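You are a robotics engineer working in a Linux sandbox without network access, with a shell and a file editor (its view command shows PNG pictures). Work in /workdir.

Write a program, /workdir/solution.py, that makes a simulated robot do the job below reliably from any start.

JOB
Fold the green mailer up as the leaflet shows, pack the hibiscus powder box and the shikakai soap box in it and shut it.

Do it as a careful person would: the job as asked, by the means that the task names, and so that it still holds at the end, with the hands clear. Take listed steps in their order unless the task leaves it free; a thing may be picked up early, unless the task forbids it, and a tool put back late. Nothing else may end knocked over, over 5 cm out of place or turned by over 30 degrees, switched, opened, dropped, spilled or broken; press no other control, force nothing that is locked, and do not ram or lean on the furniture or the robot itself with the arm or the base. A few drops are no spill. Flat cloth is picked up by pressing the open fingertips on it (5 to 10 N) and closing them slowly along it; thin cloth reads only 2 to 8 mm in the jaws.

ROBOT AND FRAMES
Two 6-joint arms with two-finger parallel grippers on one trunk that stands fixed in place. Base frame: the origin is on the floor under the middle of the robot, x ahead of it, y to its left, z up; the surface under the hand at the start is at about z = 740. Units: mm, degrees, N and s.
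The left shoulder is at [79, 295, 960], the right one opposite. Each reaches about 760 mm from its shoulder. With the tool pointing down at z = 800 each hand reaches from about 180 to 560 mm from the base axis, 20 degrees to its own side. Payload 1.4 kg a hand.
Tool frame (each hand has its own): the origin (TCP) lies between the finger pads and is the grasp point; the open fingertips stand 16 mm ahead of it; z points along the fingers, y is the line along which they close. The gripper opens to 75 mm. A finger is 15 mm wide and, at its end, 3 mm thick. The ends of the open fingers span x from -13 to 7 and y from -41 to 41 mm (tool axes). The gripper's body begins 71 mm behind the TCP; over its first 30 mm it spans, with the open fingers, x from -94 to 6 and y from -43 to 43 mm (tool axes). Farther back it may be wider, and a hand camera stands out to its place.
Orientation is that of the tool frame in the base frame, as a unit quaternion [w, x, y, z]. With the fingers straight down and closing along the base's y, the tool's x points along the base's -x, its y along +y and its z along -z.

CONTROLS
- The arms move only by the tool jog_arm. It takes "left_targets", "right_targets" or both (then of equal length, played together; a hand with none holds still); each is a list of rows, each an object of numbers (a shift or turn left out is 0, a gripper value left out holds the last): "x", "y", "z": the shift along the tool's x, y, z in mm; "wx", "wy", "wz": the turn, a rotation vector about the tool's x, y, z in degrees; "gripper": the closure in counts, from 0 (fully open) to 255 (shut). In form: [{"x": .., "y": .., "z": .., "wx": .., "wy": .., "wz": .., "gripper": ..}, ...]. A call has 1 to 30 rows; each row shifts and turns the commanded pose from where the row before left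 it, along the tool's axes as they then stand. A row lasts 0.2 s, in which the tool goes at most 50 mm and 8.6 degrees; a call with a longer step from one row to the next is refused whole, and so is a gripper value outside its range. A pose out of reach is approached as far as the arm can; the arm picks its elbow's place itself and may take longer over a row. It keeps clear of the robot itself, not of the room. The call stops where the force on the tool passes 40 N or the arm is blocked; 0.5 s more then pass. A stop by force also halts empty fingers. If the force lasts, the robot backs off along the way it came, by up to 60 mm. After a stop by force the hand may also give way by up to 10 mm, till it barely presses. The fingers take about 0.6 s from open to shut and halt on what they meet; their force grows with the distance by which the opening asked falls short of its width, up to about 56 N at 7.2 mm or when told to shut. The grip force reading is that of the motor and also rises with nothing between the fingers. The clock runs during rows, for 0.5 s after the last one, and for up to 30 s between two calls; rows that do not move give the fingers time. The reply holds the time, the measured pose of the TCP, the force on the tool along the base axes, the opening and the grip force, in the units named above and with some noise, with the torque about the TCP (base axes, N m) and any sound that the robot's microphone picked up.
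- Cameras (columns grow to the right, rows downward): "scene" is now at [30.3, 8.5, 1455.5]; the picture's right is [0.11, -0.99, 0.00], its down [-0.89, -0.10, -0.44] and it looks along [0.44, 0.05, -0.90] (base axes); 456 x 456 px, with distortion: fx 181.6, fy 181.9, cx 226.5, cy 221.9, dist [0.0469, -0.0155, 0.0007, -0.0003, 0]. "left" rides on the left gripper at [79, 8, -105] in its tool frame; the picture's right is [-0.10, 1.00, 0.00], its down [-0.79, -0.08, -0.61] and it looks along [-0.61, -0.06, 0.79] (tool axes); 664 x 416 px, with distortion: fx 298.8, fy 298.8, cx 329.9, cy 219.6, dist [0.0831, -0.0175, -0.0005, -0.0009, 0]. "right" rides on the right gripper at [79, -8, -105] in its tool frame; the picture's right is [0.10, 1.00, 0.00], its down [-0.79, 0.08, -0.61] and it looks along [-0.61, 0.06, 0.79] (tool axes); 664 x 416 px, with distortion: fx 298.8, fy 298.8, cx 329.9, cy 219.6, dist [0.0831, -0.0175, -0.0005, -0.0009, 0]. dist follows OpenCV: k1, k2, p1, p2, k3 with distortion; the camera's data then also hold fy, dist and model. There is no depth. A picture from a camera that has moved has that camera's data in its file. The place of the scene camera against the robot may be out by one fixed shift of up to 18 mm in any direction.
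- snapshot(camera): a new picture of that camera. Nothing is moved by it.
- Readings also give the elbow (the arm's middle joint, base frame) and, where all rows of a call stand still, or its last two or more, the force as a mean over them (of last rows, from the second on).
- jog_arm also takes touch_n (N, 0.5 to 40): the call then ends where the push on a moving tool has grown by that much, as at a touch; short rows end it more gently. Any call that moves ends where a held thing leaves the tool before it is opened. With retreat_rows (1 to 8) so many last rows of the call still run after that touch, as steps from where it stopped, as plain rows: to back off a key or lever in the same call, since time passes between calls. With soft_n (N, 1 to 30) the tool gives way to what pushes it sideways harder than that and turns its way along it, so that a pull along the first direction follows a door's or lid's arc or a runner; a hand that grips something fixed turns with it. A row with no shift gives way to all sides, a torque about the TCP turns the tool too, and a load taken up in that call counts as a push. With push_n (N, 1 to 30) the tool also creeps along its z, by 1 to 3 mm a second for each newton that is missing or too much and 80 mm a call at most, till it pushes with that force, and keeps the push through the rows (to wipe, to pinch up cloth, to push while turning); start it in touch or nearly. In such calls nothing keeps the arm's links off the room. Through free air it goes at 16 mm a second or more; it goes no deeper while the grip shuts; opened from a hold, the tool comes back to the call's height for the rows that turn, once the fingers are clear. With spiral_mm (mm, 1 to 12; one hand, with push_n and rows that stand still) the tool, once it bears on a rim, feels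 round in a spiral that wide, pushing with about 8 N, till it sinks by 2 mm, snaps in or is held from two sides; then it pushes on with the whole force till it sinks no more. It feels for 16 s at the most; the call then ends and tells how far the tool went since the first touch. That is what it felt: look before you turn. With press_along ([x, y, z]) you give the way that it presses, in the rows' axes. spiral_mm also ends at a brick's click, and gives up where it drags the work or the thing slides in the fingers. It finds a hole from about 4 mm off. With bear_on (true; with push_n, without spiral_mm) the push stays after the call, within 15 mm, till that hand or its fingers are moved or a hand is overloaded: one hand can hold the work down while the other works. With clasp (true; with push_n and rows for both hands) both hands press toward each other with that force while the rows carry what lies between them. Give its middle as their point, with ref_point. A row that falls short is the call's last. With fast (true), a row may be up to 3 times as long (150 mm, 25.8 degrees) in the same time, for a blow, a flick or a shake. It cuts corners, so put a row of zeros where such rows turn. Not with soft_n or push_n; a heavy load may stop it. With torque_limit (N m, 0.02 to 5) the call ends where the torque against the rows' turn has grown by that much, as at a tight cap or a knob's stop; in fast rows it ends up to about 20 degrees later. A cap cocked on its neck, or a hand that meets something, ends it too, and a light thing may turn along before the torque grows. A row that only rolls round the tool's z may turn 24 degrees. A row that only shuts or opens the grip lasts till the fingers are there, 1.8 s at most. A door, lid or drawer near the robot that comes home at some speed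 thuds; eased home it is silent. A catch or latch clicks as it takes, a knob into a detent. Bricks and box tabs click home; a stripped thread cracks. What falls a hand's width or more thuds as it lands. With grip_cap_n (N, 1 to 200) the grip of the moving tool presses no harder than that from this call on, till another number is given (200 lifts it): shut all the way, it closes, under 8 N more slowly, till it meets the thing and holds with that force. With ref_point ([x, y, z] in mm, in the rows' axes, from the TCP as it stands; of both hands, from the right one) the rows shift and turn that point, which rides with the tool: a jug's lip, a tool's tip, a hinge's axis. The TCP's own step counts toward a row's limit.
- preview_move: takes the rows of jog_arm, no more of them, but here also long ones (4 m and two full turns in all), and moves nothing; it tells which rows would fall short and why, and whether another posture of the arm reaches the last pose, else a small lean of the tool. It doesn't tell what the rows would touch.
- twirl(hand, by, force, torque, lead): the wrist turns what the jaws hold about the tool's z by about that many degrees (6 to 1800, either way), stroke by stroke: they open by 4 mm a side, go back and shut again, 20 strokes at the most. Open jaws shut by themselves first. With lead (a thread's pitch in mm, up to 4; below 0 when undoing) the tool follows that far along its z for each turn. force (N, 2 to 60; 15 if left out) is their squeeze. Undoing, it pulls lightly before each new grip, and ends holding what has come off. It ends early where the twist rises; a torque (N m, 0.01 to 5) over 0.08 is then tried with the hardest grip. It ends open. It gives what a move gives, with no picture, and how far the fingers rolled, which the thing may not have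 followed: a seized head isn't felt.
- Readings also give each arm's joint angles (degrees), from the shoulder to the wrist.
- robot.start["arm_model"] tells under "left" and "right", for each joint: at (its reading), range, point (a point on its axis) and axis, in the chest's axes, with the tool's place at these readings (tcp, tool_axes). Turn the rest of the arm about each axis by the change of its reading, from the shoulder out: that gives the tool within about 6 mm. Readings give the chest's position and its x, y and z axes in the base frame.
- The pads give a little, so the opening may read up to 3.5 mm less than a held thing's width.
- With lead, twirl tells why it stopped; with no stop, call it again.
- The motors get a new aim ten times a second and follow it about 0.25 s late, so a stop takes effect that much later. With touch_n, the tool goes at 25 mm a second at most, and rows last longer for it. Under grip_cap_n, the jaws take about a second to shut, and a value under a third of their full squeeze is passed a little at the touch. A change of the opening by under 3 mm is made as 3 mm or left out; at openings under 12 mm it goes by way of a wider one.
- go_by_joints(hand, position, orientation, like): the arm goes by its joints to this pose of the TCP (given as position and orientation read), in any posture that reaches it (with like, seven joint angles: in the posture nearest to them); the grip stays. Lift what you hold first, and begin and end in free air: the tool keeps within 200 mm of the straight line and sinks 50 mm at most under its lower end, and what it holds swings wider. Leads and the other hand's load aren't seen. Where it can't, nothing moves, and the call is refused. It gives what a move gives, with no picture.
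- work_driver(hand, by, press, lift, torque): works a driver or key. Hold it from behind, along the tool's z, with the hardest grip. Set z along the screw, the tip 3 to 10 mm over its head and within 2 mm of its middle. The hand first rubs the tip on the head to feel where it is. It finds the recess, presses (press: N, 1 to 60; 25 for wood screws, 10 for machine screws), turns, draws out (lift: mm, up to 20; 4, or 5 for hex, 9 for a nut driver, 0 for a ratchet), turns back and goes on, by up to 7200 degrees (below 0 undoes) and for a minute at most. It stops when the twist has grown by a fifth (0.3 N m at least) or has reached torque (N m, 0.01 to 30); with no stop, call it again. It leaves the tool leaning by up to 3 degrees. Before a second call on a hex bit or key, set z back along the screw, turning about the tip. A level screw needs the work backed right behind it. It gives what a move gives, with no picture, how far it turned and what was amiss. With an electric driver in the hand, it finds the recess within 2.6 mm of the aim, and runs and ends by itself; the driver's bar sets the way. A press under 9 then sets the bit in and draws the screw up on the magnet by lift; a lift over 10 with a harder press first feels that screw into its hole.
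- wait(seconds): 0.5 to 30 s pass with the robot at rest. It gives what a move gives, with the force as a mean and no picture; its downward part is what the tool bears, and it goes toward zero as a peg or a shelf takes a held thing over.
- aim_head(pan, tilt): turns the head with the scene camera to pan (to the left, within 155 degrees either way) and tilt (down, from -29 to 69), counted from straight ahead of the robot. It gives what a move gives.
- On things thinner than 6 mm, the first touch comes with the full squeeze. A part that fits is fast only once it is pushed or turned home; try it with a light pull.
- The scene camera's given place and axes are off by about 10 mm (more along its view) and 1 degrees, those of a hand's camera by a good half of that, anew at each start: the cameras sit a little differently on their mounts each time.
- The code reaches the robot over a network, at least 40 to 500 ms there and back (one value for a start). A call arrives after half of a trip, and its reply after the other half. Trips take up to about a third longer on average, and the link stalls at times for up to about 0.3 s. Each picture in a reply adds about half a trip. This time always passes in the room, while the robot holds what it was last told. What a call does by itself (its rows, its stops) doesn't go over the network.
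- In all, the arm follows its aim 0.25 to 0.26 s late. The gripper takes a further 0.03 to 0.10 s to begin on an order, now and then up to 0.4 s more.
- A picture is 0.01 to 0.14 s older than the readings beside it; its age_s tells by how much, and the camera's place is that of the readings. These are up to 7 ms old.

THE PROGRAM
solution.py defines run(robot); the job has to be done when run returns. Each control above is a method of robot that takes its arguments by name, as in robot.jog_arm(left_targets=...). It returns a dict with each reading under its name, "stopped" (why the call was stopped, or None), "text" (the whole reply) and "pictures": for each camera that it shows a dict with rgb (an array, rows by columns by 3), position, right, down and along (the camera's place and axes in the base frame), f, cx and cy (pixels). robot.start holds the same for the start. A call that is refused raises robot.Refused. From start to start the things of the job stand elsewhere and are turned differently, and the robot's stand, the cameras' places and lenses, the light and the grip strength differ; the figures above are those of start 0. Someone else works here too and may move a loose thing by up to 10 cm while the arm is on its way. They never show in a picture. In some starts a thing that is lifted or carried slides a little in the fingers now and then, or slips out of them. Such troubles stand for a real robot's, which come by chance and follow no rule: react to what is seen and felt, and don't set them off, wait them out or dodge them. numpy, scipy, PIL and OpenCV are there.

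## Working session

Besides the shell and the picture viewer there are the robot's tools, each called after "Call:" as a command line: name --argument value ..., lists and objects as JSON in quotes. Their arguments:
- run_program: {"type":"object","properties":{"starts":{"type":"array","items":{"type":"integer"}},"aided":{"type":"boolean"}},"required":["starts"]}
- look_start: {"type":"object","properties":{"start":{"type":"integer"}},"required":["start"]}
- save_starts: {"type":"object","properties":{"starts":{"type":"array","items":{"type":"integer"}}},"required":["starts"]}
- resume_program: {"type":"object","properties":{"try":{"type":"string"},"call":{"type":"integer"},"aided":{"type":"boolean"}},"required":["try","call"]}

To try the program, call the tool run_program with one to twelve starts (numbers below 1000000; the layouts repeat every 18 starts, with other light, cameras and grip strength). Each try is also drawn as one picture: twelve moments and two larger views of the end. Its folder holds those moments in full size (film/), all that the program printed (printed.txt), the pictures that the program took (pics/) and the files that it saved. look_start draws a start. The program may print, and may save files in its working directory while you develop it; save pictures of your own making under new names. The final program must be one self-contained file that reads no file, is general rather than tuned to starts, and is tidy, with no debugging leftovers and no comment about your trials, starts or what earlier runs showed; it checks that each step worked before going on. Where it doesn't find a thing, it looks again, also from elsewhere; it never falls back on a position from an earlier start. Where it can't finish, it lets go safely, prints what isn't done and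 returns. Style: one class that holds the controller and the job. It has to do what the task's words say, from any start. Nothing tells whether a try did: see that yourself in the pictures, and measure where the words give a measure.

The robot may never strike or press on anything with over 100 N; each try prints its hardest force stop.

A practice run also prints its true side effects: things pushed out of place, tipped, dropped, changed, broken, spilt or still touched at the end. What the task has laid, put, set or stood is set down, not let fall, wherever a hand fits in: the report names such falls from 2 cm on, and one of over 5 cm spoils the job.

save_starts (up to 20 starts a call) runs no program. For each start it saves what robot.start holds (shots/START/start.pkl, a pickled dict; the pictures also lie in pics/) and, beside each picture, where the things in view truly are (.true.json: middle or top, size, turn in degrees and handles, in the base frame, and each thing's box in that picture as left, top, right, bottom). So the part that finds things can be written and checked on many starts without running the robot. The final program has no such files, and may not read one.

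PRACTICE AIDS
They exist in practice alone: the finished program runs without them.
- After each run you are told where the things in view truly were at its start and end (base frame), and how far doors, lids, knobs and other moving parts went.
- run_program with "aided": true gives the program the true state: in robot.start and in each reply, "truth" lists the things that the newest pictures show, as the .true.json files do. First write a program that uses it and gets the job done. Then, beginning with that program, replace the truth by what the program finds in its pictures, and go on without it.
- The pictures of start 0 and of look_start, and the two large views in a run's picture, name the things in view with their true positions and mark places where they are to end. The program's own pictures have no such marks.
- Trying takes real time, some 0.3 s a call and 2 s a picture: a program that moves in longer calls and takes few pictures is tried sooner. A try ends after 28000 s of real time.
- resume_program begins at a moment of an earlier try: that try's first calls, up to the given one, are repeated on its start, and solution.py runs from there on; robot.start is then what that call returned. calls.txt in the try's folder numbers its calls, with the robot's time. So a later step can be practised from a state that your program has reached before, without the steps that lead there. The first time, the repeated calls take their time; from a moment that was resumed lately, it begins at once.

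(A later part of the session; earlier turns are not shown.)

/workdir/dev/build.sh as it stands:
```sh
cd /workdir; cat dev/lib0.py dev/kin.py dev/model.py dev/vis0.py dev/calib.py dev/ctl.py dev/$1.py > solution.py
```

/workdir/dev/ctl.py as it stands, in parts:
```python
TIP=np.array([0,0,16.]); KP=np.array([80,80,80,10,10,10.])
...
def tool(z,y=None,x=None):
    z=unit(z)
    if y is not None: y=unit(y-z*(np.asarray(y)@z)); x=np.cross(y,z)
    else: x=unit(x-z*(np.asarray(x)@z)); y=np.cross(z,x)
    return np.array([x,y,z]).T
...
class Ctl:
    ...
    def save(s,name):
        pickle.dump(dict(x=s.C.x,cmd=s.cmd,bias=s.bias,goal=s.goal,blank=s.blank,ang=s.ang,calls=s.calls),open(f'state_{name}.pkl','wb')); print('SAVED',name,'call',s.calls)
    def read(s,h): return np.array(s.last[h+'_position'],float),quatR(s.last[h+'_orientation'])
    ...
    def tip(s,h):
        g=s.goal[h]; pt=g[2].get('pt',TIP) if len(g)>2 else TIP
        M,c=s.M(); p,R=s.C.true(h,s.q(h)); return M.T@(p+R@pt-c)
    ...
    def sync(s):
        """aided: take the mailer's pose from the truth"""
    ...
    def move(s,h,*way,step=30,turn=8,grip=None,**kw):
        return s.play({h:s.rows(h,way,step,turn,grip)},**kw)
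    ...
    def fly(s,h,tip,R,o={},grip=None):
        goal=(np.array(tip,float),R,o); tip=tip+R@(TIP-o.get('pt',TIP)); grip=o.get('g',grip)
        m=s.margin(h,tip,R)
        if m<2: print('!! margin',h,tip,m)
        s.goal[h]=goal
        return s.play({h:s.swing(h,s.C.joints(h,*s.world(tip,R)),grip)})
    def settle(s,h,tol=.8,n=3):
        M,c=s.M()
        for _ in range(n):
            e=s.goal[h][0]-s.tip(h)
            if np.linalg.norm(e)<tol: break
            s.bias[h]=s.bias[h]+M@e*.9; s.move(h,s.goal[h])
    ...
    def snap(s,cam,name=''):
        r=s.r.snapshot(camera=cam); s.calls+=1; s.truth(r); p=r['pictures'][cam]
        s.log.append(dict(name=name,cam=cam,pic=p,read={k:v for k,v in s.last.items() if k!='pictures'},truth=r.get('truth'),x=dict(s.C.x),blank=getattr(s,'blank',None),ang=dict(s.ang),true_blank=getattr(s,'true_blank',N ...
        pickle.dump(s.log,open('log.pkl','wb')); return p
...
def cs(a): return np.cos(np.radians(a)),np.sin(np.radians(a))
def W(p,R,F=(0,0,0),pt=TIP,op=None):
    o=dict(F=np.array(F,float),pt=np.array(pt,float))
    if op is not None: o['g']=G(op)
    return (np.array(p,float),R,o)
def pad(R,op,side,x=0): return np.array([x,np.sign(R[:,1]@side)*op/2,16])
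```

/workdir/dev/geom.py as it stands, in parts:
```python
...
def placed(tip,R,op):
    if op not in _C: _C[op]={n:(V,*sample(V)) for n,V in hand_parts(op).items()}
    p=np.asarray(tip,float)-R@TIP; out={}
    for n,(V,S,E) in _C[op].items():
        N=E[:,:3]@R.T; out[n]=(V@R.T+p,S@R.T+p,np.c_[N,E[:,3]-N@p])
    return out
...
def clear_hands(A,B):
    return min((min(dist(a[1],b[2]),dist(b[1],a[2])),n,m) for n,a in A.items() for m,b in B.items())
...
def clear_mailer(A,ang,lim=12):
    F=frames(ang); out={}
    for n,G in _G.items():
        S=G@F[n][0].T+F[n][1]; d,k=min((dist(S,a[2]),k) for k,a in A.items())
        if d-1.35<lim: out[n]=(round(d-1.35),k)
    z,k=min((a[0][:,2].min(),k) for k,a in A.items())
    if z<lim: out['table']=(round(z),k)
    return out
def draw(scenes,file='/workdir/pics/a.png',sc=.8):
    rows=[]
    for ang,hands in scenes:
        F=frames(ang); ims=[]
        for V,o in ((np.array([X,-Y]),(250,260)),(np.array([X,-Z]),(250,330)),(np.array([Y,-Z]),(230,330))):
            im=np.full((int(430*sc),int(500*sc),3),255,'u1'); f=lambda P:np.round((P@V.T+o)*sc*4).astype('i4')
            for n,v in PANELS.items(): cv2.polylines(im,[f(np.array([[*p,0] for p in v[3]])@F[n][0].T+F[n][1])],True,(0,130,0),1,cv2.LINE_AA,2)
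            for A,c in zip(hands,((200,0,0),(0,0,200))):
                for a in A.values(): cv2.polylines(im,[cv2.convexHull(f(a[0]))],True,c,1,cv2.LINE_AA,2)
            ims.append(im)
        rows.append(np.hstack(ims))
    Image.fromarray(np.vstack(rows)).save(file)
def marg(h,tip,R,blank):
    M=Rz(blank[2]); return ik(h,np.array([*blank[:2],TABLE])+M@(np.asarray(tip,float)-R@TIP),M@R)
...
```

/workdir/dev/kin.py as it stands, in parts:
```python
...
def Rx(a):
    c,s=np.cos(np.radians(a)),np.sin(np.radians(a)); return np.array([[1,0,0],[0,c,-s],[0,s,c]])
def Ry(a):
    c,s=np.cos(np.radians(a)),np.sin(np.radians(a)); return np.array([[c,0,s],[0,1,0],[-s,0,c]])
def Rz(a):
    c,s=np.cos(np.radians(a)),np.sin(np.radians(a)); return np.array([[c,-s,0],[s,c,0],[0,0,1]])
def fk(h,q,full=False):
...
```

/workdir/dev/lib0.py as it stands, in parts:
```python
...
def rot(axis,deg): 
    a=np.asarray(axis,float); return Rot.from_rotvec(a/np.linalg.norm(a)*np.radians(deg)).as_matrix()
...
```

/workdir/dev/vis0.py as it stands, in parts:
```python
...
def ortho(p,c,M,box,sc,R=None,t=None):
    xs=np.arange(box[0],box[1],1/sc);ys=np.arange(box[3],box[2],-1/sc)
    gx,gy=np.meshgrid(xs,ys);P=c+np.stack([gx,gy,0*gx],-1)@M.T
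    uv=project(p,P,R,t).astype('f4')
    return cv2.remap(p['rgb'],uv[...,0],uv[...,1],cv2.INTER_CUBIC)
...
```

```bash
cd /workdir; cat > dev/e15.py <<'E'
def run(robot):
    s=Ctl(robot,('006_start13','ready'))
    def say(tag,h,*N): print(f'{tag:8s}',s.tip(h),' '.join(f'{s.ang[n]:.1f}' for n in N))
    s.move('right',([240,0,120],s.goal['right'][1])); s.move('left',([-20,0,45],s.goal['left'][1]))
    RL=Ry(-35)@tool(-Z,x=-X); H=lambda z,f=0:W([-25,12,z],RL,[0,0,-f],[6,0,16],55)
    s.fly('left',*H(15)); s.settle('left'); s.move('left',H(-6),H(2,12),step=8)
    s.sync(); say('hold','left'); h='right'
    for N,hinge,out,L,xt,t2 in ((('outerR','topR','innerR'),[93.3,0,0],X,132,-Y,25),(('outerR','topR','innerR'),[93.3,0,0],X,132,-Y,50),(('front',),[28,-56.5,0],-Y,63,X,25)):
        def P(x,z,fx=0,fz=0,t=10,op=40): R=rot(np.cross(Z,out),t)@tool(-Z,x=xt); return W(hinge+out*x+Z*z,R,-out*fx-Z*fz,pad(R,op,out),op)
        def A(r,a,f=0,t=10): c,n=cs(a); return P(r*c,1.35+r*n,f*c,f*n,t)
        s.fly(h,*P(L+10,90)); s.move(h,P(L+4,10)); s.settle(h)
        s.move(h,P(L+4,0,0,3.5),step=5); say('down',h,*N)
        s.move(h,P(L,0,3.5,1.5),step=5); say('in',h,*N)
        s.move(h,P(L,13,3.5,0),step=7); say('up',h,*N)
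        s.move(h,P(L,7,1.5,0),P(L+10,7),step=4); say('rel',h,*N)
        s.move(h,P(L+5,10,t=t2)); s.settle(h); z=3*np.sin(np.radians(t2))
        s.move(h,P(L+5,z,0,3,t2),step=5); say('down',h,*N)
        if t2<40:
            s.move(h,P(L,z,3,1,t2),step=5); say('in',h,*N)
            for a in ((10,20,30,45) if L<100 else (8,15,22,30)): s.move(h,A(L-2,a,2.5,t2),step=6); say(f'{a}',h,*N)
        else:
            s.move(h,P(L-15,z,2,0,t2),step=5); say('in',h,*N)
            s.move(h,A(L-25,15,0,t2),step=6); say('up',h,*N)
        s.move(h,P(L+25,30,t=t2),step=10); say('rel',h,*N)
        if L>100: s.move(h,P(L+25,90),P(L-10,90),P(L-10,20),P(L-10,2,0,3),P(L-10,40)); say('flat',h,*N)
E
sh dev/build.sh e15
```

```text
(no output)
```

Call:
resume_program --try "006_start13" --call 57 --aided true

```text
start 13: the program ran to its end; ended at 178 s after 64 calls; force stops 0; side effects: hair mailer is still touched; picture: runs/021_start13/film.png
truly, at the start (base frame, mm): green mailer middle [409.0, -35.0, 741.0], turned -80.0 degrees; hibiscus powder box middle [502.0, 205.0, 749.0], turned 17.0 degrees; green mailer inside top [413.0, -35.0, 743.0], turned -80.0 degrees; shikakai soap box middle [372.0, 252.0, 749.0], turned -177.0 degrees; green mailer left inner wall middle [376.0, 156.0, 741.0], turned to 0.0 degrees (shut 90.0, open 0.0); green mailer left wall top middle [382.0, 122.0, 741.0], turned to 0.0 degrees (shut 90.0, open 0.0); green mailer left outer wall middle [388.0, 88.0, 741.0], turned to -0.0 degrees (shut 90.0, open 0.0); green mailer left front ear middle [304.0, 63.0, 741.0], turned to -0.0 degrees (shut 90.0, open 0.0); folded uniform shorts middle [378.0, -617.0, 763.0], turned -90.0 degrees; green mailer left back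 ear middle [475.0, 93.0, 741.0], turned to 0.0 degrees (shut 90.0, open 0.0); folded uniform shorts middle [366.0, -627.0, 747.0], turned -91.0 degrees; green mailer right inner wall middle [442.0, -227.0, 741.0], turned to 0.0 degrees (shut 90.0, open 0.0); green mailer left lid wing middle [563.0, 98.0, 741.0], turned to 0.0 degrees (shut 90.0, open 0.0); green mailer front wall middle [323.0, -50.0, 741.0], turned to 0.0 degrees (shut 90.0, open 0.0); green mailer right front ear middle [343.0, -163.0, 741.0], turned to -0.0 degrees (shut 90.0, open 0.0); green mailer right wall top middle [436.0, -193.0, 741.0], turned to 0.0 degrees (shut 90.0, open 0.0)
truly, at the end (base frame, mm): green mailer middle [410.0, -36.0, 741.0], turned -80.0 degrees; hibiscus powder box middle [502.0, 205.0, 749.0], turned 17.0 degrees; green mailer inside top [414.0, -36.0, 743.0], turned -80.0 degrees; shikakai soap box middle [372.0, 252.0, 749.0], turned -177.0 degrees; green mailer front wall middle [323.0, -51.0, 742.0], turned to 0.6 degrees (shut 90.0, open 0.0); green mailer back wall middle [497.0, -21.0, 741.0], turned to 0.0 degrees (shut 90.0, open 0.0); green mailer left outer wall middle [388.0, 87.0, 741.0], turned to 0.0 degrees (shut 90.0, open 0.0); green mailer right front ear middle [344.0, -164.0, 742.0], turned to 0.0 degrees (shut 90.0, open 0.0); green mailer left back ear middle [475.0, 92.0, 741.0], turned to 0.0 degrees (shut 90.0, open 0.0); green mailer left wall top middle [382.0, 121.0, 742.0], turned to -0.0 degrees (shut 90.0, open 0.0); green mailer left front ear middle [305.0, 62.0, 742.0], turned to 0.0 degrees (shut 90.0, open 0.0); green mailer right outer wall middle [431.0, -159.0, 742.0], turned to 0.1 degrees (shut 90.0, open 0.0); green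 mailer right back ear middle [515.0, -135.0, 742.0], turned to 0.0 degrees (shut 90.0, open 0.0); green mailer lid middle [582.0, -6.0, 742.0], turned to -0.0 degrees (shut 90.0, open 0.0); green mailer left inner wall middle [376.0, 155.0, 742.0], turned to -0.0 degrees (shut 90.0, open 0.0); green mailer left lid wing middle [564.0, 97.0, 741.0], turned to 0.0 degrees (shut 90.0, open 0.0)
truly, parts that move: green mailer left inner wall turns from 90 (shut) to 0 (open) degrees: 0 at the start, 0 to 0 on the way, -0 at the end; green mailer left wall top turns from 90 (shut) to 0 (open) degrees: 0 at the start, 0 to 0 on the way, -0 at the end; green mailer left outer wall turns from 90 (shut) to 0 (open) degrees: -0 at the start, -0 to -0 on the way, 0 at the end; green mailer left front ear turns from 90 (shut) to 0 (open) degrees: -0 at the start, -0 to -0 on the way, 0 at the end; green mailer left back ear turns from 90 (shut) to 0 (open) degrees: 0 at the start, 0 to 0 on the way, 0 at the end; green mailer right inner wall turns from 90 (shut) to 0 (open) degrees: 0 at the start, -0.2 to 9.7 on the way, 0.1 at the end; green mailer left lid wing turns from 90 (shut) to 0 (open) degrees: 0 at the start, 0 to 0 on the way, 0 at the end; green mailer front wall turns from 90 (shut) to 0 (open) degrees: 0 at the start, 0 to 5.5 on the way, 0.6 at the end
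hold     [-26.7  12.8   0.9] 
down     [230.   -0.2  -0.8] 0.0 -0.0 0.0
in       [222.9  -0.4   0.3] 0.0 -0.0 0.0
up       [222.9  -1.   10.3] 3.0 1.3 1.0
rel      [233.9   1.6   9.2] 0.3 1.2 1.1
down     [232.7  -0.9  -0.2] 0.3 1.2 1.1
in       [222.4  -1.9   1.2] 0.2 1.2 1.1
8        [221.7  -2.8  10.8] 3.6 1.8 1.5
15       [219.   -2.5  26.9] 7.3 5.5 5.0
22       [215.   -2.3  40.2] 11.0 8.1 7.4
30       [207.7  -2.3  55.9] 16.2 10.6 9.7
rel      [249.6  -0.2  28.9] 0.4 -0.5 -0.2
flat     [217.1  -3.6  31.3] 0.0 -0.2 0.2
down     [228.7   0.9  -0.5] 0.0 -0.2 0.2
in       [222.6   0.7   0.1] 0.0 -0.2 0.1
up       [222.5   0.3  11. ] 4.0 0.6 0.4
rel      [233.3   1.4  10. ] 2.8 0.6 0.4
down     [232.8  -0.5   1.5] 2.8 0.6 0.4
in       [211.6  -0.8   2.6] 4.3 1.0 0.8
up       [206.7  -2.5  19.4] 8.8 4.5 4.0
rel      [250.3   0.   30.9] 1.3 0.6 0.8
flat     [215.4  -2.9  32.5] 0.0 -0.1 0.1
down     [  30.1 -124.8   -0.5] 0.0
in       [  29.2 -117.4    0.4] 0.0
up       [  29.  -116.9    7.1] 5.5
rel      [  30.5 -126.6    4.7] 0.6
down     [  29.2 -128.1    0.7] 0.6
in       [  19.9 -104.4   10.2] 0.6
10       [  22.4 -102.9   17.1] 0.6
20       [  22.8 -101.3   26.9] 0.6
30       [ 24.1 -98.5  36.4] 0.6
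45       [ 24.8 -92.3  45.7] 0.6
rel      [  27.5 -143.4   30.4] 0.6
```

```bash
cd /workdir; head -22 $(ls -d runs/*/ | tail -1)printed.txt
```

```text
hold     [-26.7  12.8   0.9] 
down     [230.   -0.2  -0.8] 0.0 -0.0 0.0
in       [222.9  -0.4   0.3] 0.0 -0.0 0.0
up       [222.9  -1.   10.3] 3.0 1.3 1.0
rel      [233.9   1.6   9.2] 0.3 1.2 1.1
down     [232.7  -0.9  -0.2] 0.3 1.2 1.1
in       [222.4  -1.9   1.2] 0.2 1.2 1.1
8        [221.7  -2.8  10.8] 3.6 1.8 1.5
15       [219.   -2.5  26.9] 7.3 5.5 5.0
22       [215.   -2.3  40.2] 11.0 8.1 7.4
30       [207.7  -2.3  55.9] 16.2 10.6 9.7
rel      [249.6  -0.2  28.9] 0.4 -0.5 -0.2
flat     [217.1  -3.6  31.3] 0.0 -0.2 0.2
down     [228.7   0.9  -0.5] 0.0 -0.2 0.2
in       [222.6   0.7   0.1] 0.0 -0.2 0.1
up       [222.5   0.3  11. ] 4.0 0.6 0.4
rel      [233.3   1.4  10. ] 2.8 0.6 0.4
down     [232.8  -0.5   1.5] 2.8 0.6 0.4
in       [211.6  -0.8   2.6] 4.3 1.0 0.8
up       [206.7  -2.5  19.4] 8.8 4.5 4.0
rel      [250.3   0.   30.9] 1.3 0.6 0.8
flat     [215.4  -2.9  32.5] 0.0 -0.1 0.1
```

```bash
cd /workdir; cat > dev/e16.py <<'E'
def run(robot):
    s=Ctl(robot,('006_start13','ready'))
    def say(tag,h,*N): print(f'{tag:8s}',s.tip(h),' '.join(f'{s.ang[n]:.1f}' for n in N))
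    s.move('right',([240,0,120],s.goal['right'][1])); s.move('left',([-20,0,45],s.goal['left'][1]))
    RL=Ry(-35)@tool(-Z,x=-X); H=lambda z,f=0:W([-25,12,z],RL,[0,0,-f],[6,0,16],55)
    s.fly('left',*H(15)); s.settle('left'); s.move('left',H(-6),H(2,12),step=8)
    s.sync(); say('hold','left'); h='right'
    N,hinge,out,L,xt='front',[22,-56.5,0],-Y,63,X
    def P(x,z,fx=0,fz=0,t=8,op=40): R=rot(np.cross(Z,out),t)@tool(-Z,x=xt); return W(hinge+out*x+Z*z,R,-out*fx-Z*fz,pad(R,op,out),op)
    def st():
        p=s.tip(h)-hinge; c,n=cs(s.ang[N]); x=p@out; z=p[2]-1.35
        return f'[a {s.ang[N]:.1f} u {x*c+z*n-L:.1f} v {z*c-x*n:.1f}]'
    s.fly(h,*P(L+10,90))
    for f,up in ((3.5,9),(3.5,11),(3.5,14),(3.5,18),(2.5,14),(2.5,18),(3.5,22),(3.5,26),(3.5,32)):
        s.move(h,P(L+4,10)); s.settle(h)
        s.move(h,P(L+4,0,0,3.5),step=5); a=st()
        s.move(h,P(L,0,f,1.5),step=5); b=st()
        s.move(h,P(L,up/2,f,0),P(np.sqrt(L*L-up*up),up,f,0),step=7); c=st()
        s.move(h,P(L+6,up+3),step=5); print(f,up,a,b,c,'rest',s.ang[N])
        s.move(h,P(L+6,30),P(L-10,30),P(L-10,2,0,3),P(L-10,20))
E
sh dev/build.sh e16
```

```text
(no output)
```

Call:
resume_program --try "006_start13" --call 57 --aided true

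```text
start 13: the program ran to its end; ended at 206 s after 85 calls; force stops 0; side effects: hair mailer is still touched; picture: runs/022_start13/film.png
truly, at the start (base frame, mm): green mailer middle [409.0, -35.0, 741.0], turned -80.0 degrees; hibiscus powder box middle [502.0, 205.0, 749.0], turned 17.0 degrees; green mailer inside top [413.0, -35.0, 743.0], turned -80.0 degrees; shikakai soap box middle [372.0, 252.0, 749.0], turned -177.0 degrees; green mailer left inner wall middle [376.0, 156.0, 741.0], turned to 0.0 degrees (shut 90.0, open 0.0); green mailer left wall top middle [382.0, 122.0, 741.0], turned to 0.0 degrees (shut 90.0, open 0.0); green mailer left outer wall middle [388.0, 88.0, 741.0], turned to -0.0 degrees (shut 90.0, open 0.0); green mailer left front ear middle [304.0, 63.0, 741.0], turned to -0.0 degrees (shut 90.0, open 0.0); folded uniform shorts middle [378.0, -617.0, 763.0], turned -90.0 degrees; green mailer left back ear middle [475.0, 93.0, 741.0], turned to 0.0 degrees (shut 90.0, open 0.0); folded uniform shorts middle [366.0, -627.0, 747.0], turned -91.0 degrees; green mailer right inner wall middle [442.0, -227.0, 741.0], turned to 0.0 degrees (shut 90.0, open 0.0); green mailer left lid wing middle [563.0, 98.0, 741.0], turned to 0.0 degrees (shut 90.0, open 0.0); green mailer front wall middle [323.0, -50.0, 741.0], turned to 0.0 degrees (shut 90.0, open 0.0); green mailer right front ear middle [343.0, -163.0, 741.0], turned to -0.0 degrees (shut 90.0, open 0.0); green mailer right wall top middle [436.0, -193.0, 741.0], turned to 0.0 degrees (shut 90.0, open 0.0)
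truly, at the end (base frame, mm): green mailer middle [410.0, -37.0, 741.0], turned -80.0 degrees; hibiscus powder box middle [502.0, 205.0, 749.0], turned 17.0 degrees; green mailer inside top [414.0, -36.0, 743.0], turned -80.0 degrees; shikakai soap box middle [372.0, 252.0, 749.0], turned -177.0 degrees; green mailer front wall middle [324.0, -52.0, 742.0], turned to 0.4 degrees (shut 90.0, open 0.0); green mailer back wall middle [497.0, -21.0, 741.0], turned to 0.0 degrees (shut 90.0, open 0.0); green mailer right front ear middle [344.0, -165.0, 742.0], turned to -0.0 degrees (shut 90.0, open 0.0); green mailer left outer wall middle [388.0, 87.0, 741.0], turned to 0.0 degrees (shut 90.0, open 0.0); green mailer left back ear middle [476.0, 92.0, 741.0], turned to 0.0 degrees (shut 90.0, open 0.0); green mailer left wall top middle [382.0, 121.0, 742.0], turned to -0.0 degrees (shut 90.0, open 0.0); green mailer left front ear middle [305.0, 62.0, 742.0], turned to -0.0 degrees (shut 90.0, open 0.0); green mailer right outer wall middle [431.0, -160.0, 741.0], turned to 0.0 degrees (shut 90.0, open 0.0); green mailer right back ear middle [515.0, -135.0, 742.0], turned to 0.0 degrees (shut 90.0, open 0.0); green mailer lid middle [582.0, -7.0, 742.0], turned to -0.0 degrees (shut 90.0, open 0.0); green mailer right wall top middle [437.0, -194.0, 742.0], turned to -0.0 degrees (shut 90.0, open 0.0); green mailer left inner wall middle [377.0, 155.0, 742.0], turned to -0.0 degrees (shut 90.0, open 0.0)
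truly, parts that move: green mailer left inner wall turns from 90 (shut) to 0 (open) degrees: 0 at the start, 0 to 0 on the way, -0 at the end; green mailer left wall top turns from 90 (shut) to 0 (open) degrees: 0 at the start, 0 to 0 on the way, -0 at the end; green mailer left outer wall turns from 90 (shut) to 0 (open) degrees: -0 at the start, -0 to -0 on the way, 0 at the end; green mailer left front ear turns from 90 (shut) to 0 (open) degrees: -0 at the start, -0 to -0 on the way, -0 at the end; green mailer left back ear turns from 90 (shut) to 0 (open) degrees: 0 at the start, 0 to 0 on the way, 0 at the end; green mailer right inner wall turns from 90 (shut) to 0 (open) degrees: 0 at the start, 0 to 0 on the way, 0 at the end; green mailer left lid wing turns from 90 (shut) to 0 (open) degrees: 0 at the start, 0 to 0 on the way, 0 at the end; green mailer front wall turns from 90 (shut) to 0 (open) degrees: 0 at the start, 0 to 7.9 on the way, 0.4 at the end
hold     [-26.8  14.1   1.3] 
   >> the right forearm leant on something, up to 6 N
3.5 9 [a 0.0 u 5.6 v -1.7] [a 0.0 u -2.6 v -1.0] [a 4.5 u -2.8 v -0.3] rest 0.7
3.5 11 [a 0.7 u 6.8 v -2.7] [a 1.0 u -2.7 v -1.7] [a 4.6 u -2.3 v -1.0] rest 0.7
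3.5 14 [a 0.7 u 6.6 v -2.8] [a 0.6 u -2.8 v -1.3] [a 7.9 u -2.6 v -0.7] rest 0.0
   >> right hand out of reach, approached as far as the arm can: row 4 (row 4: the arm would meet the other arm; short by 3.0 mm and 0.0 degrees)
3.5 18 [a 0.0 u 7.2 v -2.0] [a 0.0 u -2.3 v -1.3] [a 0.5 u -17.0 v 16.4] rest 0.5
2.5 14 [a 0.5 u 4.8 v -2.2] [a 0.7 u -2.5 v -0.3] [a 1.2 u -15.9 v 16.3] rest 1.2
2.5 18 [a 1.1 u 7.3 v -3.1] [a 0.1 u -2.1 v -1.1] [a 0.8 u -16.2 v 18.4] rest 0.8
3.5 22 [a 0.8 u 4.8 v -2.5] [a 1.0 u -2.5 v -1.4] [a 0.5 u -26.2 v 26.5] rest 0.5
3.5 26 [a 0.5 u 4.6 v -2.2] [a 0.7 u -2.7 v -1.1] [a 0.2 u -27.0 v 30.3] rest 0.2
   >> right hand out of reach, approached as far as the arm can: row 6 (row 6: the arm would meet the other arm; short by 5.0 mm and 0.0 degrees)
3.5 32 [a 0.2 u 5.4 v -2.0] [a 0.1 u -2.6 v -0.9] [a 0.4 u -27.3 v 31.8] rest 0.4
```

View /workdir/pics/ov0.png

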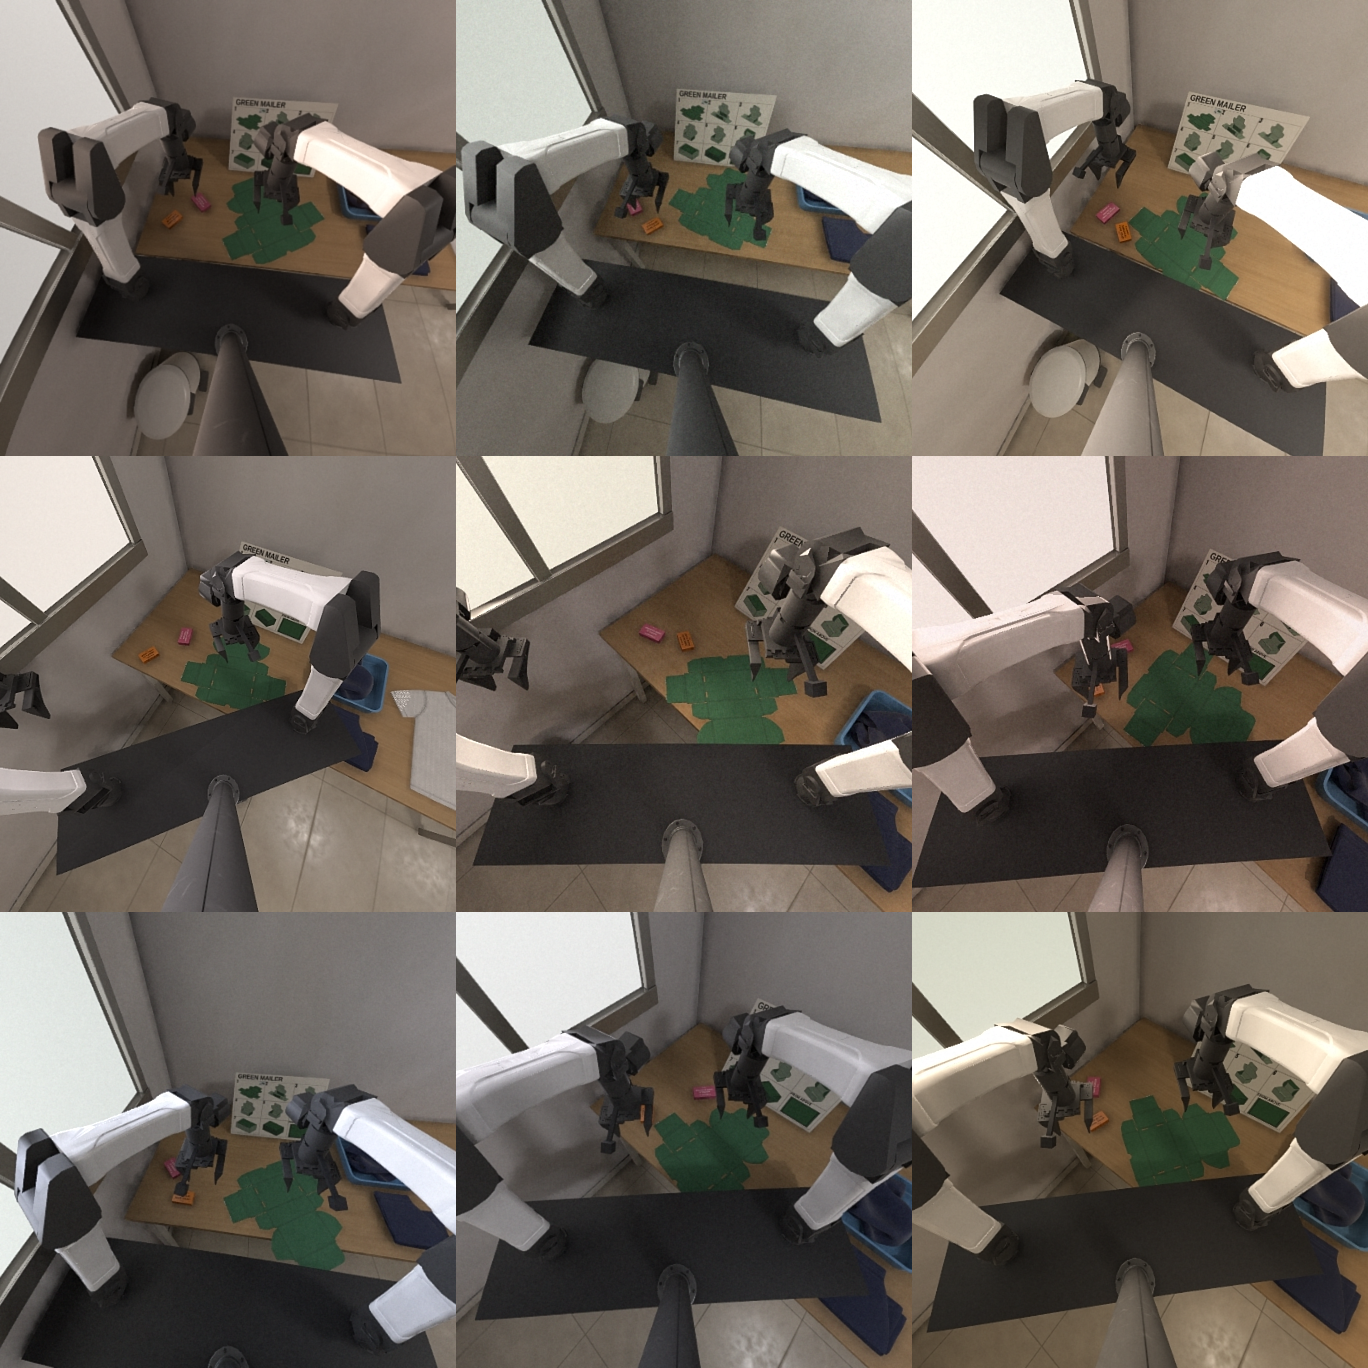

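View /workdir/pics/ov1.png

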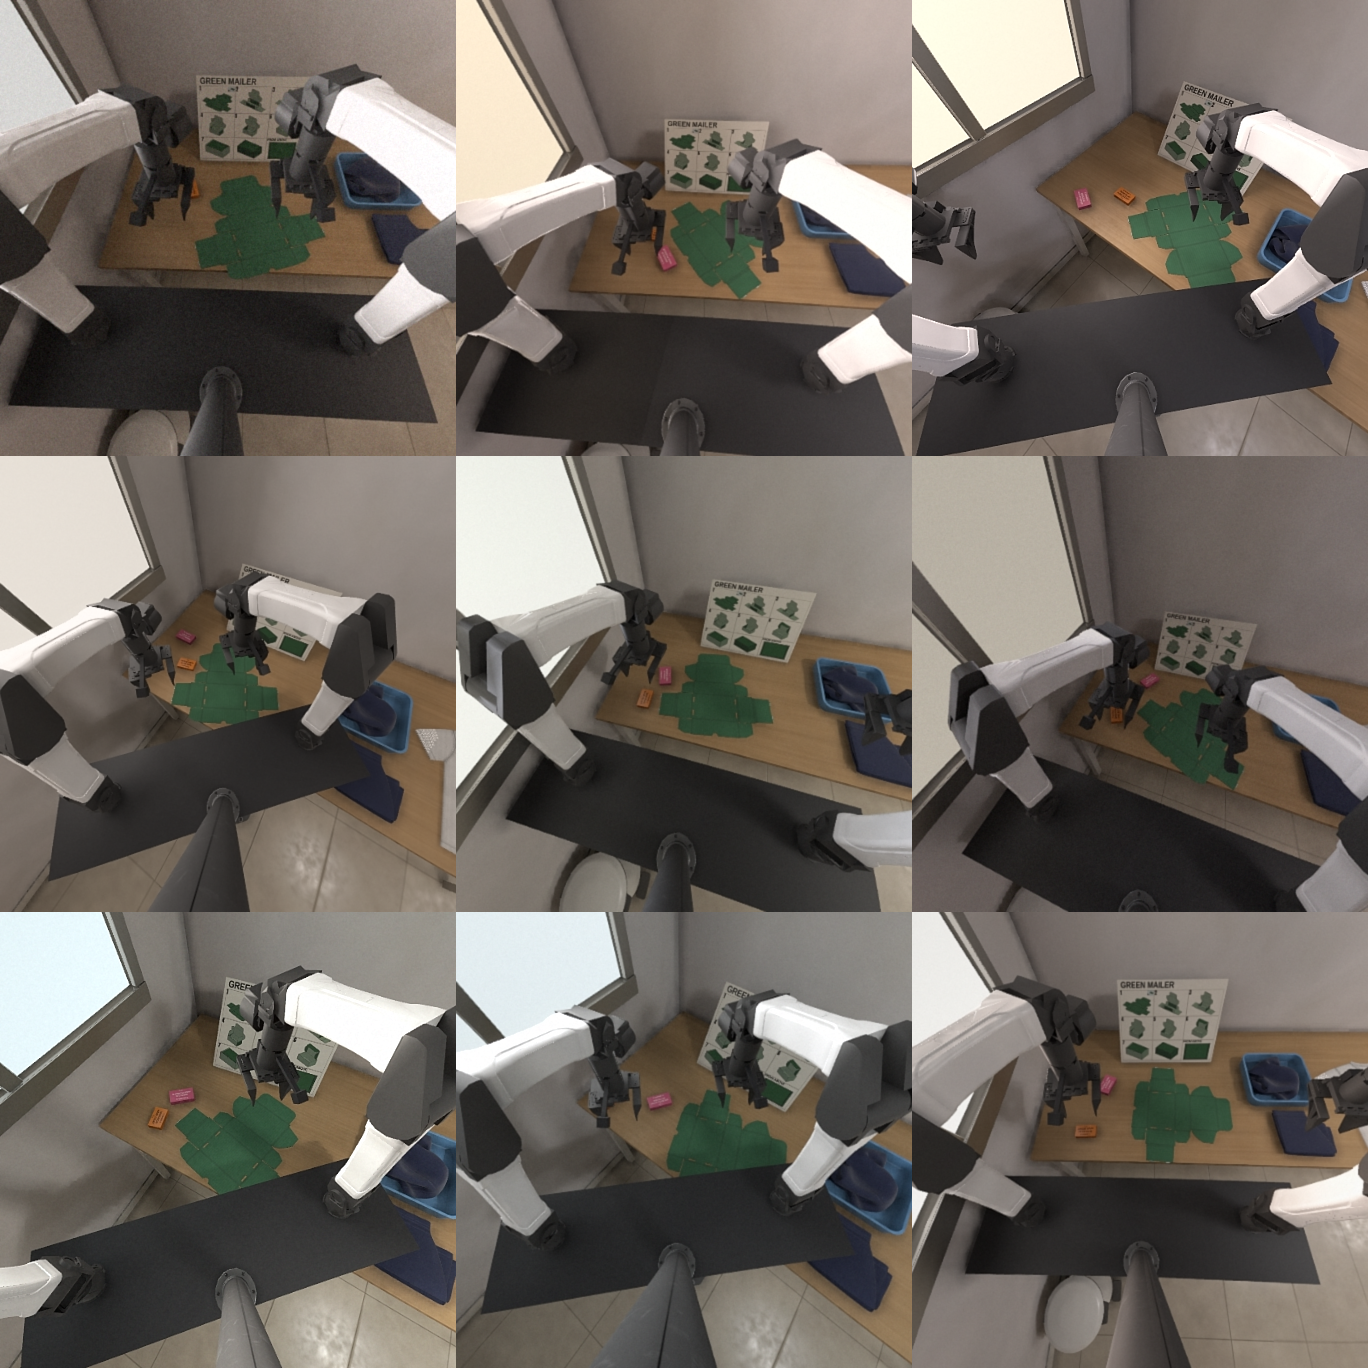

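```bash
cd /workdir; cat > /tmp/t.py <<'E'
exec(open('/workdir/dev/geom.py').read())
import json
ims=[]
for k in range(18):
    S=pickle.load(open(f'shots/{k}/start.pkl','rb')); p=S['pictures']['scene']
    sc=.24; bx=(-500,700,0,1000)
    im=np.ascontiguousarray(ortho(p,np.array([0,0,740.]),Rz(-90),bx,sc))
    f=lambda x,y:(int((-y-bx[0])*sc),int((bx[3]-x)*sc))
    for x in range(200,1000,200): cv2.line(im,f(x,500),f(x,-700),(255,255,255),1)
    for y in range(-600,500,200): cv2.line(im,f(0,y),f(1000,y),(255,255,255) if y else (255,255,0),1)
    for y in (300,-300): cv2.circle(im,f(60,y),4,(255,0,0),-1)
    cv2.putText(im,str(k),(4,16),0,.6,(255,0,0),2); ims.append(im[:240,:288])
ims+=[ims[0]*0]*2
Image.fromarray(np.vstack([np.hstack(ims[i:i+5]) for i in range(0,20,5)])).save('pics/a.png')
E
python3 /tmp/t.py
```

```text
(no output)
```

View /workdir/pics/a.png

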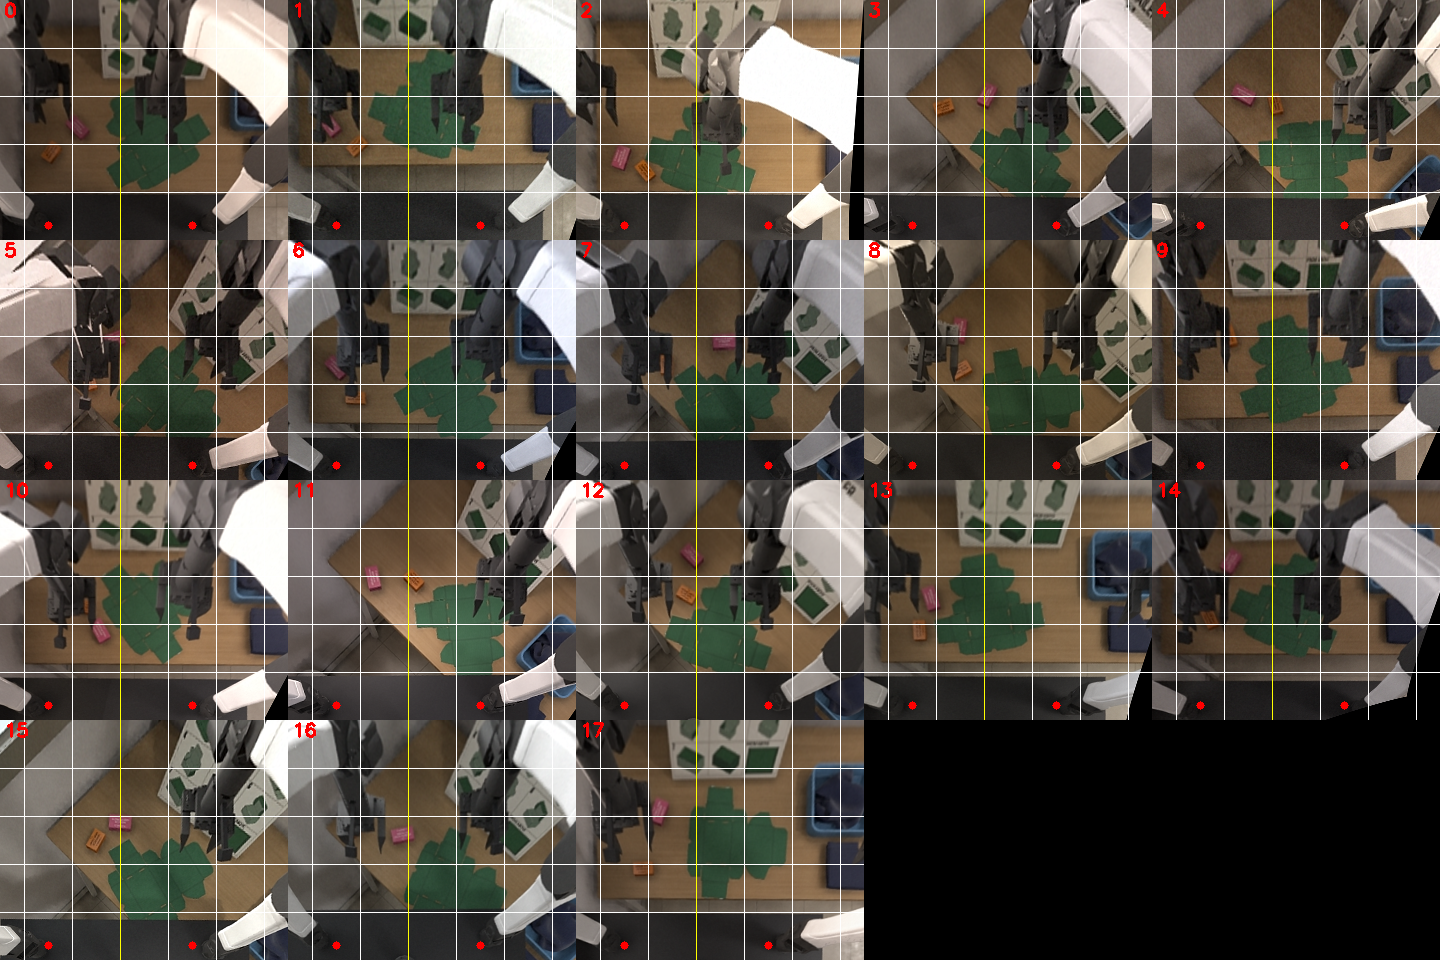

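```bash
cd /workdir; cat > dev/e17.py <<'E'
def run(robot):
    s=Ctl(robot,('006_start13','ready'))
    def say(tag,h,*N): print(f'{tag:8s}',s.tip(h),' '.join(f'{s.ang[n]:.1f}' for n in N))
    s.move('right',([240,0,160],s.goal['right'][1])); s.move('left',([-20,0,45],s.goal['left'][1]))
    RL=Ry(-42)@tool(-Z,x=-X); H=lambda z,f=0:W([-30,25,z],RL,[0,0,-f],[6,0,16],30)
    s.fly('left',*H(15)); s.settle('left'); s.move('left',H(-6),H(2,12),step=8)
    s.sync(); say('hold','left'); h='right'
    N,hinge,out,L,xt='front',[22,-56.5,0],-Y,63,X
    def P(x,z,fx=0,fz=0,t=10,op=30): R=rot(np.cross(Z,out),t)@tool(-Z,x=xt); return W(hinge+out*x+Z*z,R,-out*fx-Z*fz,pad(R,op,out),op)
    def A(r,a,f=0,t=10): c,n=cs(a); return P(r*c,1.35+r*n,f*c,f*n,t)
    def st():
        p=s.tip(h)-hinge; c,n=cs(s.ang[N]); x=p@out; z=p[2]-1.35
        return f'[a {s.ang[N]:.1f} u {x*c+z*n-L:.1f} v {z*c-x*n:.1f}]'
    s.fly(h,*P(L+30,150))
    for f,angs in ((4,(12,22)),(4,(25,)),(6,(12,22)),(6,(25,)),(4,(18,36)),(6,(18,36)),(8,(18,36)),(6,(25,50))):
        s.move(h,P(L+4,10)); s.settle(h)
        s.move(h,P(L+4,0,0,3.5),step=5); a=st()
        s.move(h,P(L,0,f,2),step=5); b=st()
        s.move(h,*[A(L,a,f) for a in angs],A(L+8,angs[-1]+4),step=49,turn=8.5); print(f,angs,b,st())
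        s.move(h,P(L+8,30),P(L-10,30),P(L-10,2,0,3),P(L-10,20))
E
sh dev/build.sh e17
```

```text
(no output)
```

Call:
resume_program --try "006_start13" --call 57 --aided true

```text
start 13: the program ran to its end; ended at 180 s after 66 calls; force stops 0; side effects: hair mailer is still touched; picture: runs/023_start13/film.png
truly, at the start (base frame, mm): green mailer middle [409.0, -35.0, 741.0], turned -80.0 degrees; hibiscus powder box middle [502.0, 205.0, 749.0], turned 17.0 degrees; green mailer inside top [413.0, -35.0, 743.0], turned -80.0 degrees; shikakai soap box middle [372.0, 252.0, 749.0], turned -177.0 degrees; green mailer left inner wall middle [376.0, 156.0, 741.0], turned to 0.0 degrees (shut 90.0, open 0.0); green mailer left wall top middle [382.0, 122.0, 741.0], turned to 0.0 degrees (shut 90.0, open 0.0); green mailer left outer wall middle [388.0, 88.0, 741.0], turned to -0.0 degrees (shut 90.0, open 0.0); green mailer left front ear middle [304.0, 63.0, 741.0], turned to -0.0 degrees (shut 90.0, open 0.0); folded uniform shorts middle [378.0, -617.0, 763.0], turned -90.0 degrees; green mailer left back ear middle [475.0, 93.0, 741.0], turned to 0.0 degrees (shut 90.0, open 0.0); folded uniform shorts middle [366.0, -627.0, 747.0], turned -91.0 degrees; green mailer right inner wall middle [442.0, -227.0, 741.0], turned to 0.0 degrees (shut 90.0, open 0.0); green mailer left lid wing middle [563.0, 98.0, 741.0], turned to 0.0 degrees (shut 90.0, open 0.0); green mailer front wall middle [323.0, -50.0, 741.0], turned to 0.0 degrees (shut 90.0, open 0.0); green mailer right front ear middle [343.0, -163.0, 741.0], turned to -0.0 degrees (shut 90.0, open 0.0); green mailer right wall top middle [436.0, -193.0, 741.0],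 turned to 0.0 degrees (shut 90.0, open 0.0)
truly, at the end (base frame, mm): green mailer middle [415.0, -35.0, 741.0], turned -78.0 degrees; hibiscus powder box middle [502.0, 205.0, 749.0], turned 17.0 degrees; green mailer inside top [419.0, -34.0, 743.0], turned -78.0 degrees; shikakai soap box middle [372.0, 252.0, 749.0], turned -177.0 degrees; green mailer front wall middle [329.0, -53.0, 742.0], turned to 0.4 degrees (shut 90.0, open 0.0); green mailer back wall middle [501.0, -17.0, 741.0], turned to 0.0 degrees (shut 90.0, open 0.0); green mailer left outer wall middle [390.0, 87.0, 742.0], turned to 0.1 degrees (shut 90.0, open 0.0); green mailer left back ear middle [477.0, 95.0, 742.0], turned to 0.0 degrees (shut 90.0, open 0.0); green mailer right front ear middle [353.0, -165.0, 742.0], turned to 0.0 degrees (shut 90.0, open 0.0); green mailer left wall top middle [383.0, 121.0, 742.0], turned to -0.0 degrees (shut 90.0, open 0.0); green mailer left front ear middle [307.0, 60.0, 742.0], turned to 0.0 degrees (shut 90.0, open 0.0); green mailer right outer wall middle [440.0, -158.0, 741.0], turned to 0.0 degrees (shut 90.0, open 0.0); green mailer lid middle [586.0, 0.0, 742.0], turned to 0.0 degrees (shut 90.0, open 0.0); green mailer right back ear middle [523.0, -130.0, 742.0], turned to 0.0 degrees (shut 90.0, open 0.0); green mailer left inner wall middle [376.0, 155.0, 742.0], turned to -0.0 degrees (shut 90.0, open 0.0); green mailer left lid wing middle [565.0, 103.0, 742.0], turned to 0.0 degrees (shut 90.0, open 0.0)
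truly, parts that move: green mailer left inner wall turns from 90 (shut) to 0 (open) degrees: 0 at the start, 0 to 0 on the way, -0 at the end; green mailer left wall top turns from 90 (shut) to 0 (open) degrees: 0 at the start, 0 to 0 on the way, -0 at the end; green mailer left outer wall turns from 90 (shut) to 0 (open) degrees: -0 at the start, -0 to 0.1 on the way, 0.1 at the end; green mailer left front ear turns from 90 (shut) to 0 (open) degrees: -0 at the start, -0 to -0 on the way, 0 at the end; green mailer left back ear turns from 90 (shut) to 0 (open) degrees: 0 at the start, 0 to 0 on the way, 0 at the end; green mailer right inner wall turns from 90 (shut) to 0 (open) degrees: 0 at the start, 0 to 0 on the way, 0 at the end; green mailer left lid wing turns from 90 (shut) to 0 (open) degrees: 0 at the start, 0 to 0 on the way, 0 at the end; green mailer front wall turns from 90 (shut) to 0 (open) degrees: 0 at the start, 0 to 0.8 on the way, 0.4 at the end
!! margin right [240.   0. 160.] -5.51714266690874
   >> right hand out of reach, approached as far as the arm can: row 6 (row 6: joint 4 at its end (1 is at the shoulder); short by 17.0 mm and 0.0 degrees)
hold     [-32.2  25.6   1.1] 
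4 (12, 22) [a -0.0 u -2.9 v -0.9] [a 0.3 u 0.3 v 28.0]
4 (25,) [a 0.0 u -3.0 v -0.8] [a 0.2 u -2.9 v 36.0]
6 (12, 22) [a 0.1 u -4.8 v -0.4] [a 0.0 u -1.7 v 30.7]
6 (25,) [a 0.4 u -6.8 v 0.1] [a 0.5 u -2.0 v 34.3]
4 (18, 36) [a 0.6 u -6.5 v 0.0] [a 0.8 u -10.2 v 44.9]
6 (18, 36) [a -0.0 u -7.8 v -0.5] [a 0.0 u -11.3 v 40.9]
8 (18, 36) [a 0.0 u -49.6 v 14.4] [a 0.0 u -7.4 v 44.9]
6 (25, 50) [a 0.0 u -8.4 v 0.0] [a 0.4 u -20.5 v 55.6]
```

```bash
cd /workdir; cat >> dev/geom.py <<'E'
def centre(w):
    o=w[2]; return w[0]+w[1]@(TIP-o['pt'])
def hand(w,op=None):
    op=round((255-w[2]['g'])*75/255) if op is None else op
    return placed(centre(w),w[1],op)
def plate(h,w,blank):
    M=Rz(blank[2]); q,m=marg(h,centre(w),w[1],blank); p,R,pts,ax=fk(h,q,True)
    P=np.concatenate([np.linspace(a,b,6) for a,b in ((pts[2],pts[3]),(pts[3],pts[4]),(pts[4],pts[4]+R[:,2]*80))]+[[p+R@[82,0,-112]]])
    d=np.hypot(np.maximum(P[:,0]-148,0),np.maximum(abs(P[:,2]-883)-10,0)).min()-38
    return q,m,d
def report(h,ws,angs,blank,other=None,lim=10):
    for w,ang in zip(ws,angs):
        A=hand(w); q,m,d=plate(h,w,blank)
        print(np.round(w[0]).astype(int),'m %.0f pl %.0f'%(m,d),np.round(q).astype(int),clear_mailer(A,ang,lim),('| hands %.0f %s %s'%clear_hands(A,hand(other)),clear_mailer(hand(other),ang,lim)) if other else '')
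E
cat > /tmp/t.py <<'E'
exec(open('/workdir/dev/geom.py').read())
D=tool(-Z,x=-Y)
b=(390,-70,-115)
RH=Ry(-25)@Rx(38)@D; H=W([-45,-35,2.7],RH,pt=[6,0,16],op=0); print(plate('left',H,b))
ws=[];angs=[]
for a,t,roll,x in ((8,58,0,80),(20,60,10,78),(35,62,15,76),(50,62,15,74),(70,60,10,72),(90,58,5,72),(105,58,5,72),(120,58,5,72)):
    R=Rx(roll)@Ry(t)@D; c,n=cs(a); r=50
    ws.append(W([x,56.5+r*c+1.4*n,1.35+r*n-1.4*c],R,pt=pad(R,20,X,6),op=20)); angs.append(dict(back=a,bearR=max(0,35-a*.4)))
report('right',ws,angs,b,H)
E
python3 /tmp/t.py
```

```text
(array([ 37.5,  36.6, 126.7, -26.6,  78.9,  25.6]), np.float64(48.310081726734026), np.float64(101.41035399854522))
[ 80 106   7] m 34 pl 160 [ -7  48 115 -10  36  32] {'back': (-3, 'f-1_0'), 'lid': (0, 'f-1_0'), 'bearR': (-5, 'f-1_1'), 'wingR': (-3, 'f-1_0'), 'table': (4, 'f-1_0')} ('| hands 127 f+1_3 body', {'base': (0, 'f+1_0'), 'table': (1, 'f+1_0')})
[ 78 104  17] m 36 pl 150 [ -6  44 124 -24  38  32] {'back': (-3, 'f-1_0'), 'lid': (0, 'f-1_0'), 'bearR': (-7, 'f-1_1'), 'wingR': (-4, 'f-1_0')} ('| hands 118 f+1_0 f-1_1', {'base': (0, 'f+1_0'), 'table': (1, 'f+1_0')})
[76 98 29] m 36 pl 142 [ -5  41 129 -32  38  32] {'back': (-4, 'f-1_0'), 'lid': (1, 'f-1_0'), 'bearR': (-6, 'f-1_1'), 'wingR': (-8, 'f-1_1')} ('| hands 110 f+1_0 f-1_1', {'base': (0, 'f+1_0'), 'table': (1, 'f+1_0')})
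[74 90 39] m 36 pl 132 [ -5  38 131 -33  38  33] {'back': (-4, 'f-1_0'), 'lid': (2, 'f+1_0'), 'bearR': (-4, 'f-1_0'), 'wingR': (-4, 'f+1_3')} ('| hands 103 f+1_0 f-1_1', {'base': (0, 'f+1_0'), 'table': (1, 'f+1_0')})
[72 75 48] m 37 pl 120 [ -3  35 132 -26  39  35] {'back': (-4, 'f-1_0'), 'lid': (-4, 'f+1_0'), 'bearR': (-4, 'f-1_0'), 'wingR': (-16, 'body')} ('| hands 94 f+1_0 f-1_1', {'base': (0, 'f+1_0'), 'table': (1, 'f+1_0')})
[72 58 51] m 38 pl 108 [ -2  33 132 -20  40  37] {'back': (-1, 'f-1_0'), 'lid': (-3, 'f+1_0'), 'bearR': (-1, 'f-1_0'), 'wingR': (-8, 'body')} ('| hands 94 f+1_0 f-1_1', {'base': (0, 'f+1_0'), 'table': (1, 'f+1_0')})
[72 45 50] m 39 pl 97 [ -1  32 136 -23  41  38] {'back': (0, 'f-1_0'), 'lid': (2, 'f+1_0'), 'bearR': (1, 'f-1_0'), 'wingR': (3, 'f-1_0')} ('| hands 90 f+1_0 f-1_2', {'base': (0, 'f+1_0'), 'table': (1, 'f+1_0')})
[72 33 45] m 36 pl 86 [  0  32 139 -27  41  39] {'back': (0, 'f-1_0'), 'lid': (5, 'f+1_0'), 'bearR': (1, 'f-1_0'), 'wingR': (6, 'f-1_0')} ('| hands 89 f+1_0 f-1_2', {'base': (0, 'f+1_0'), 'lid': (-9, 'body'), 'tuck': (-6, 'body'), 'wingL': (-7, 'body'), 'table': (1, 'f+1_0')})
```

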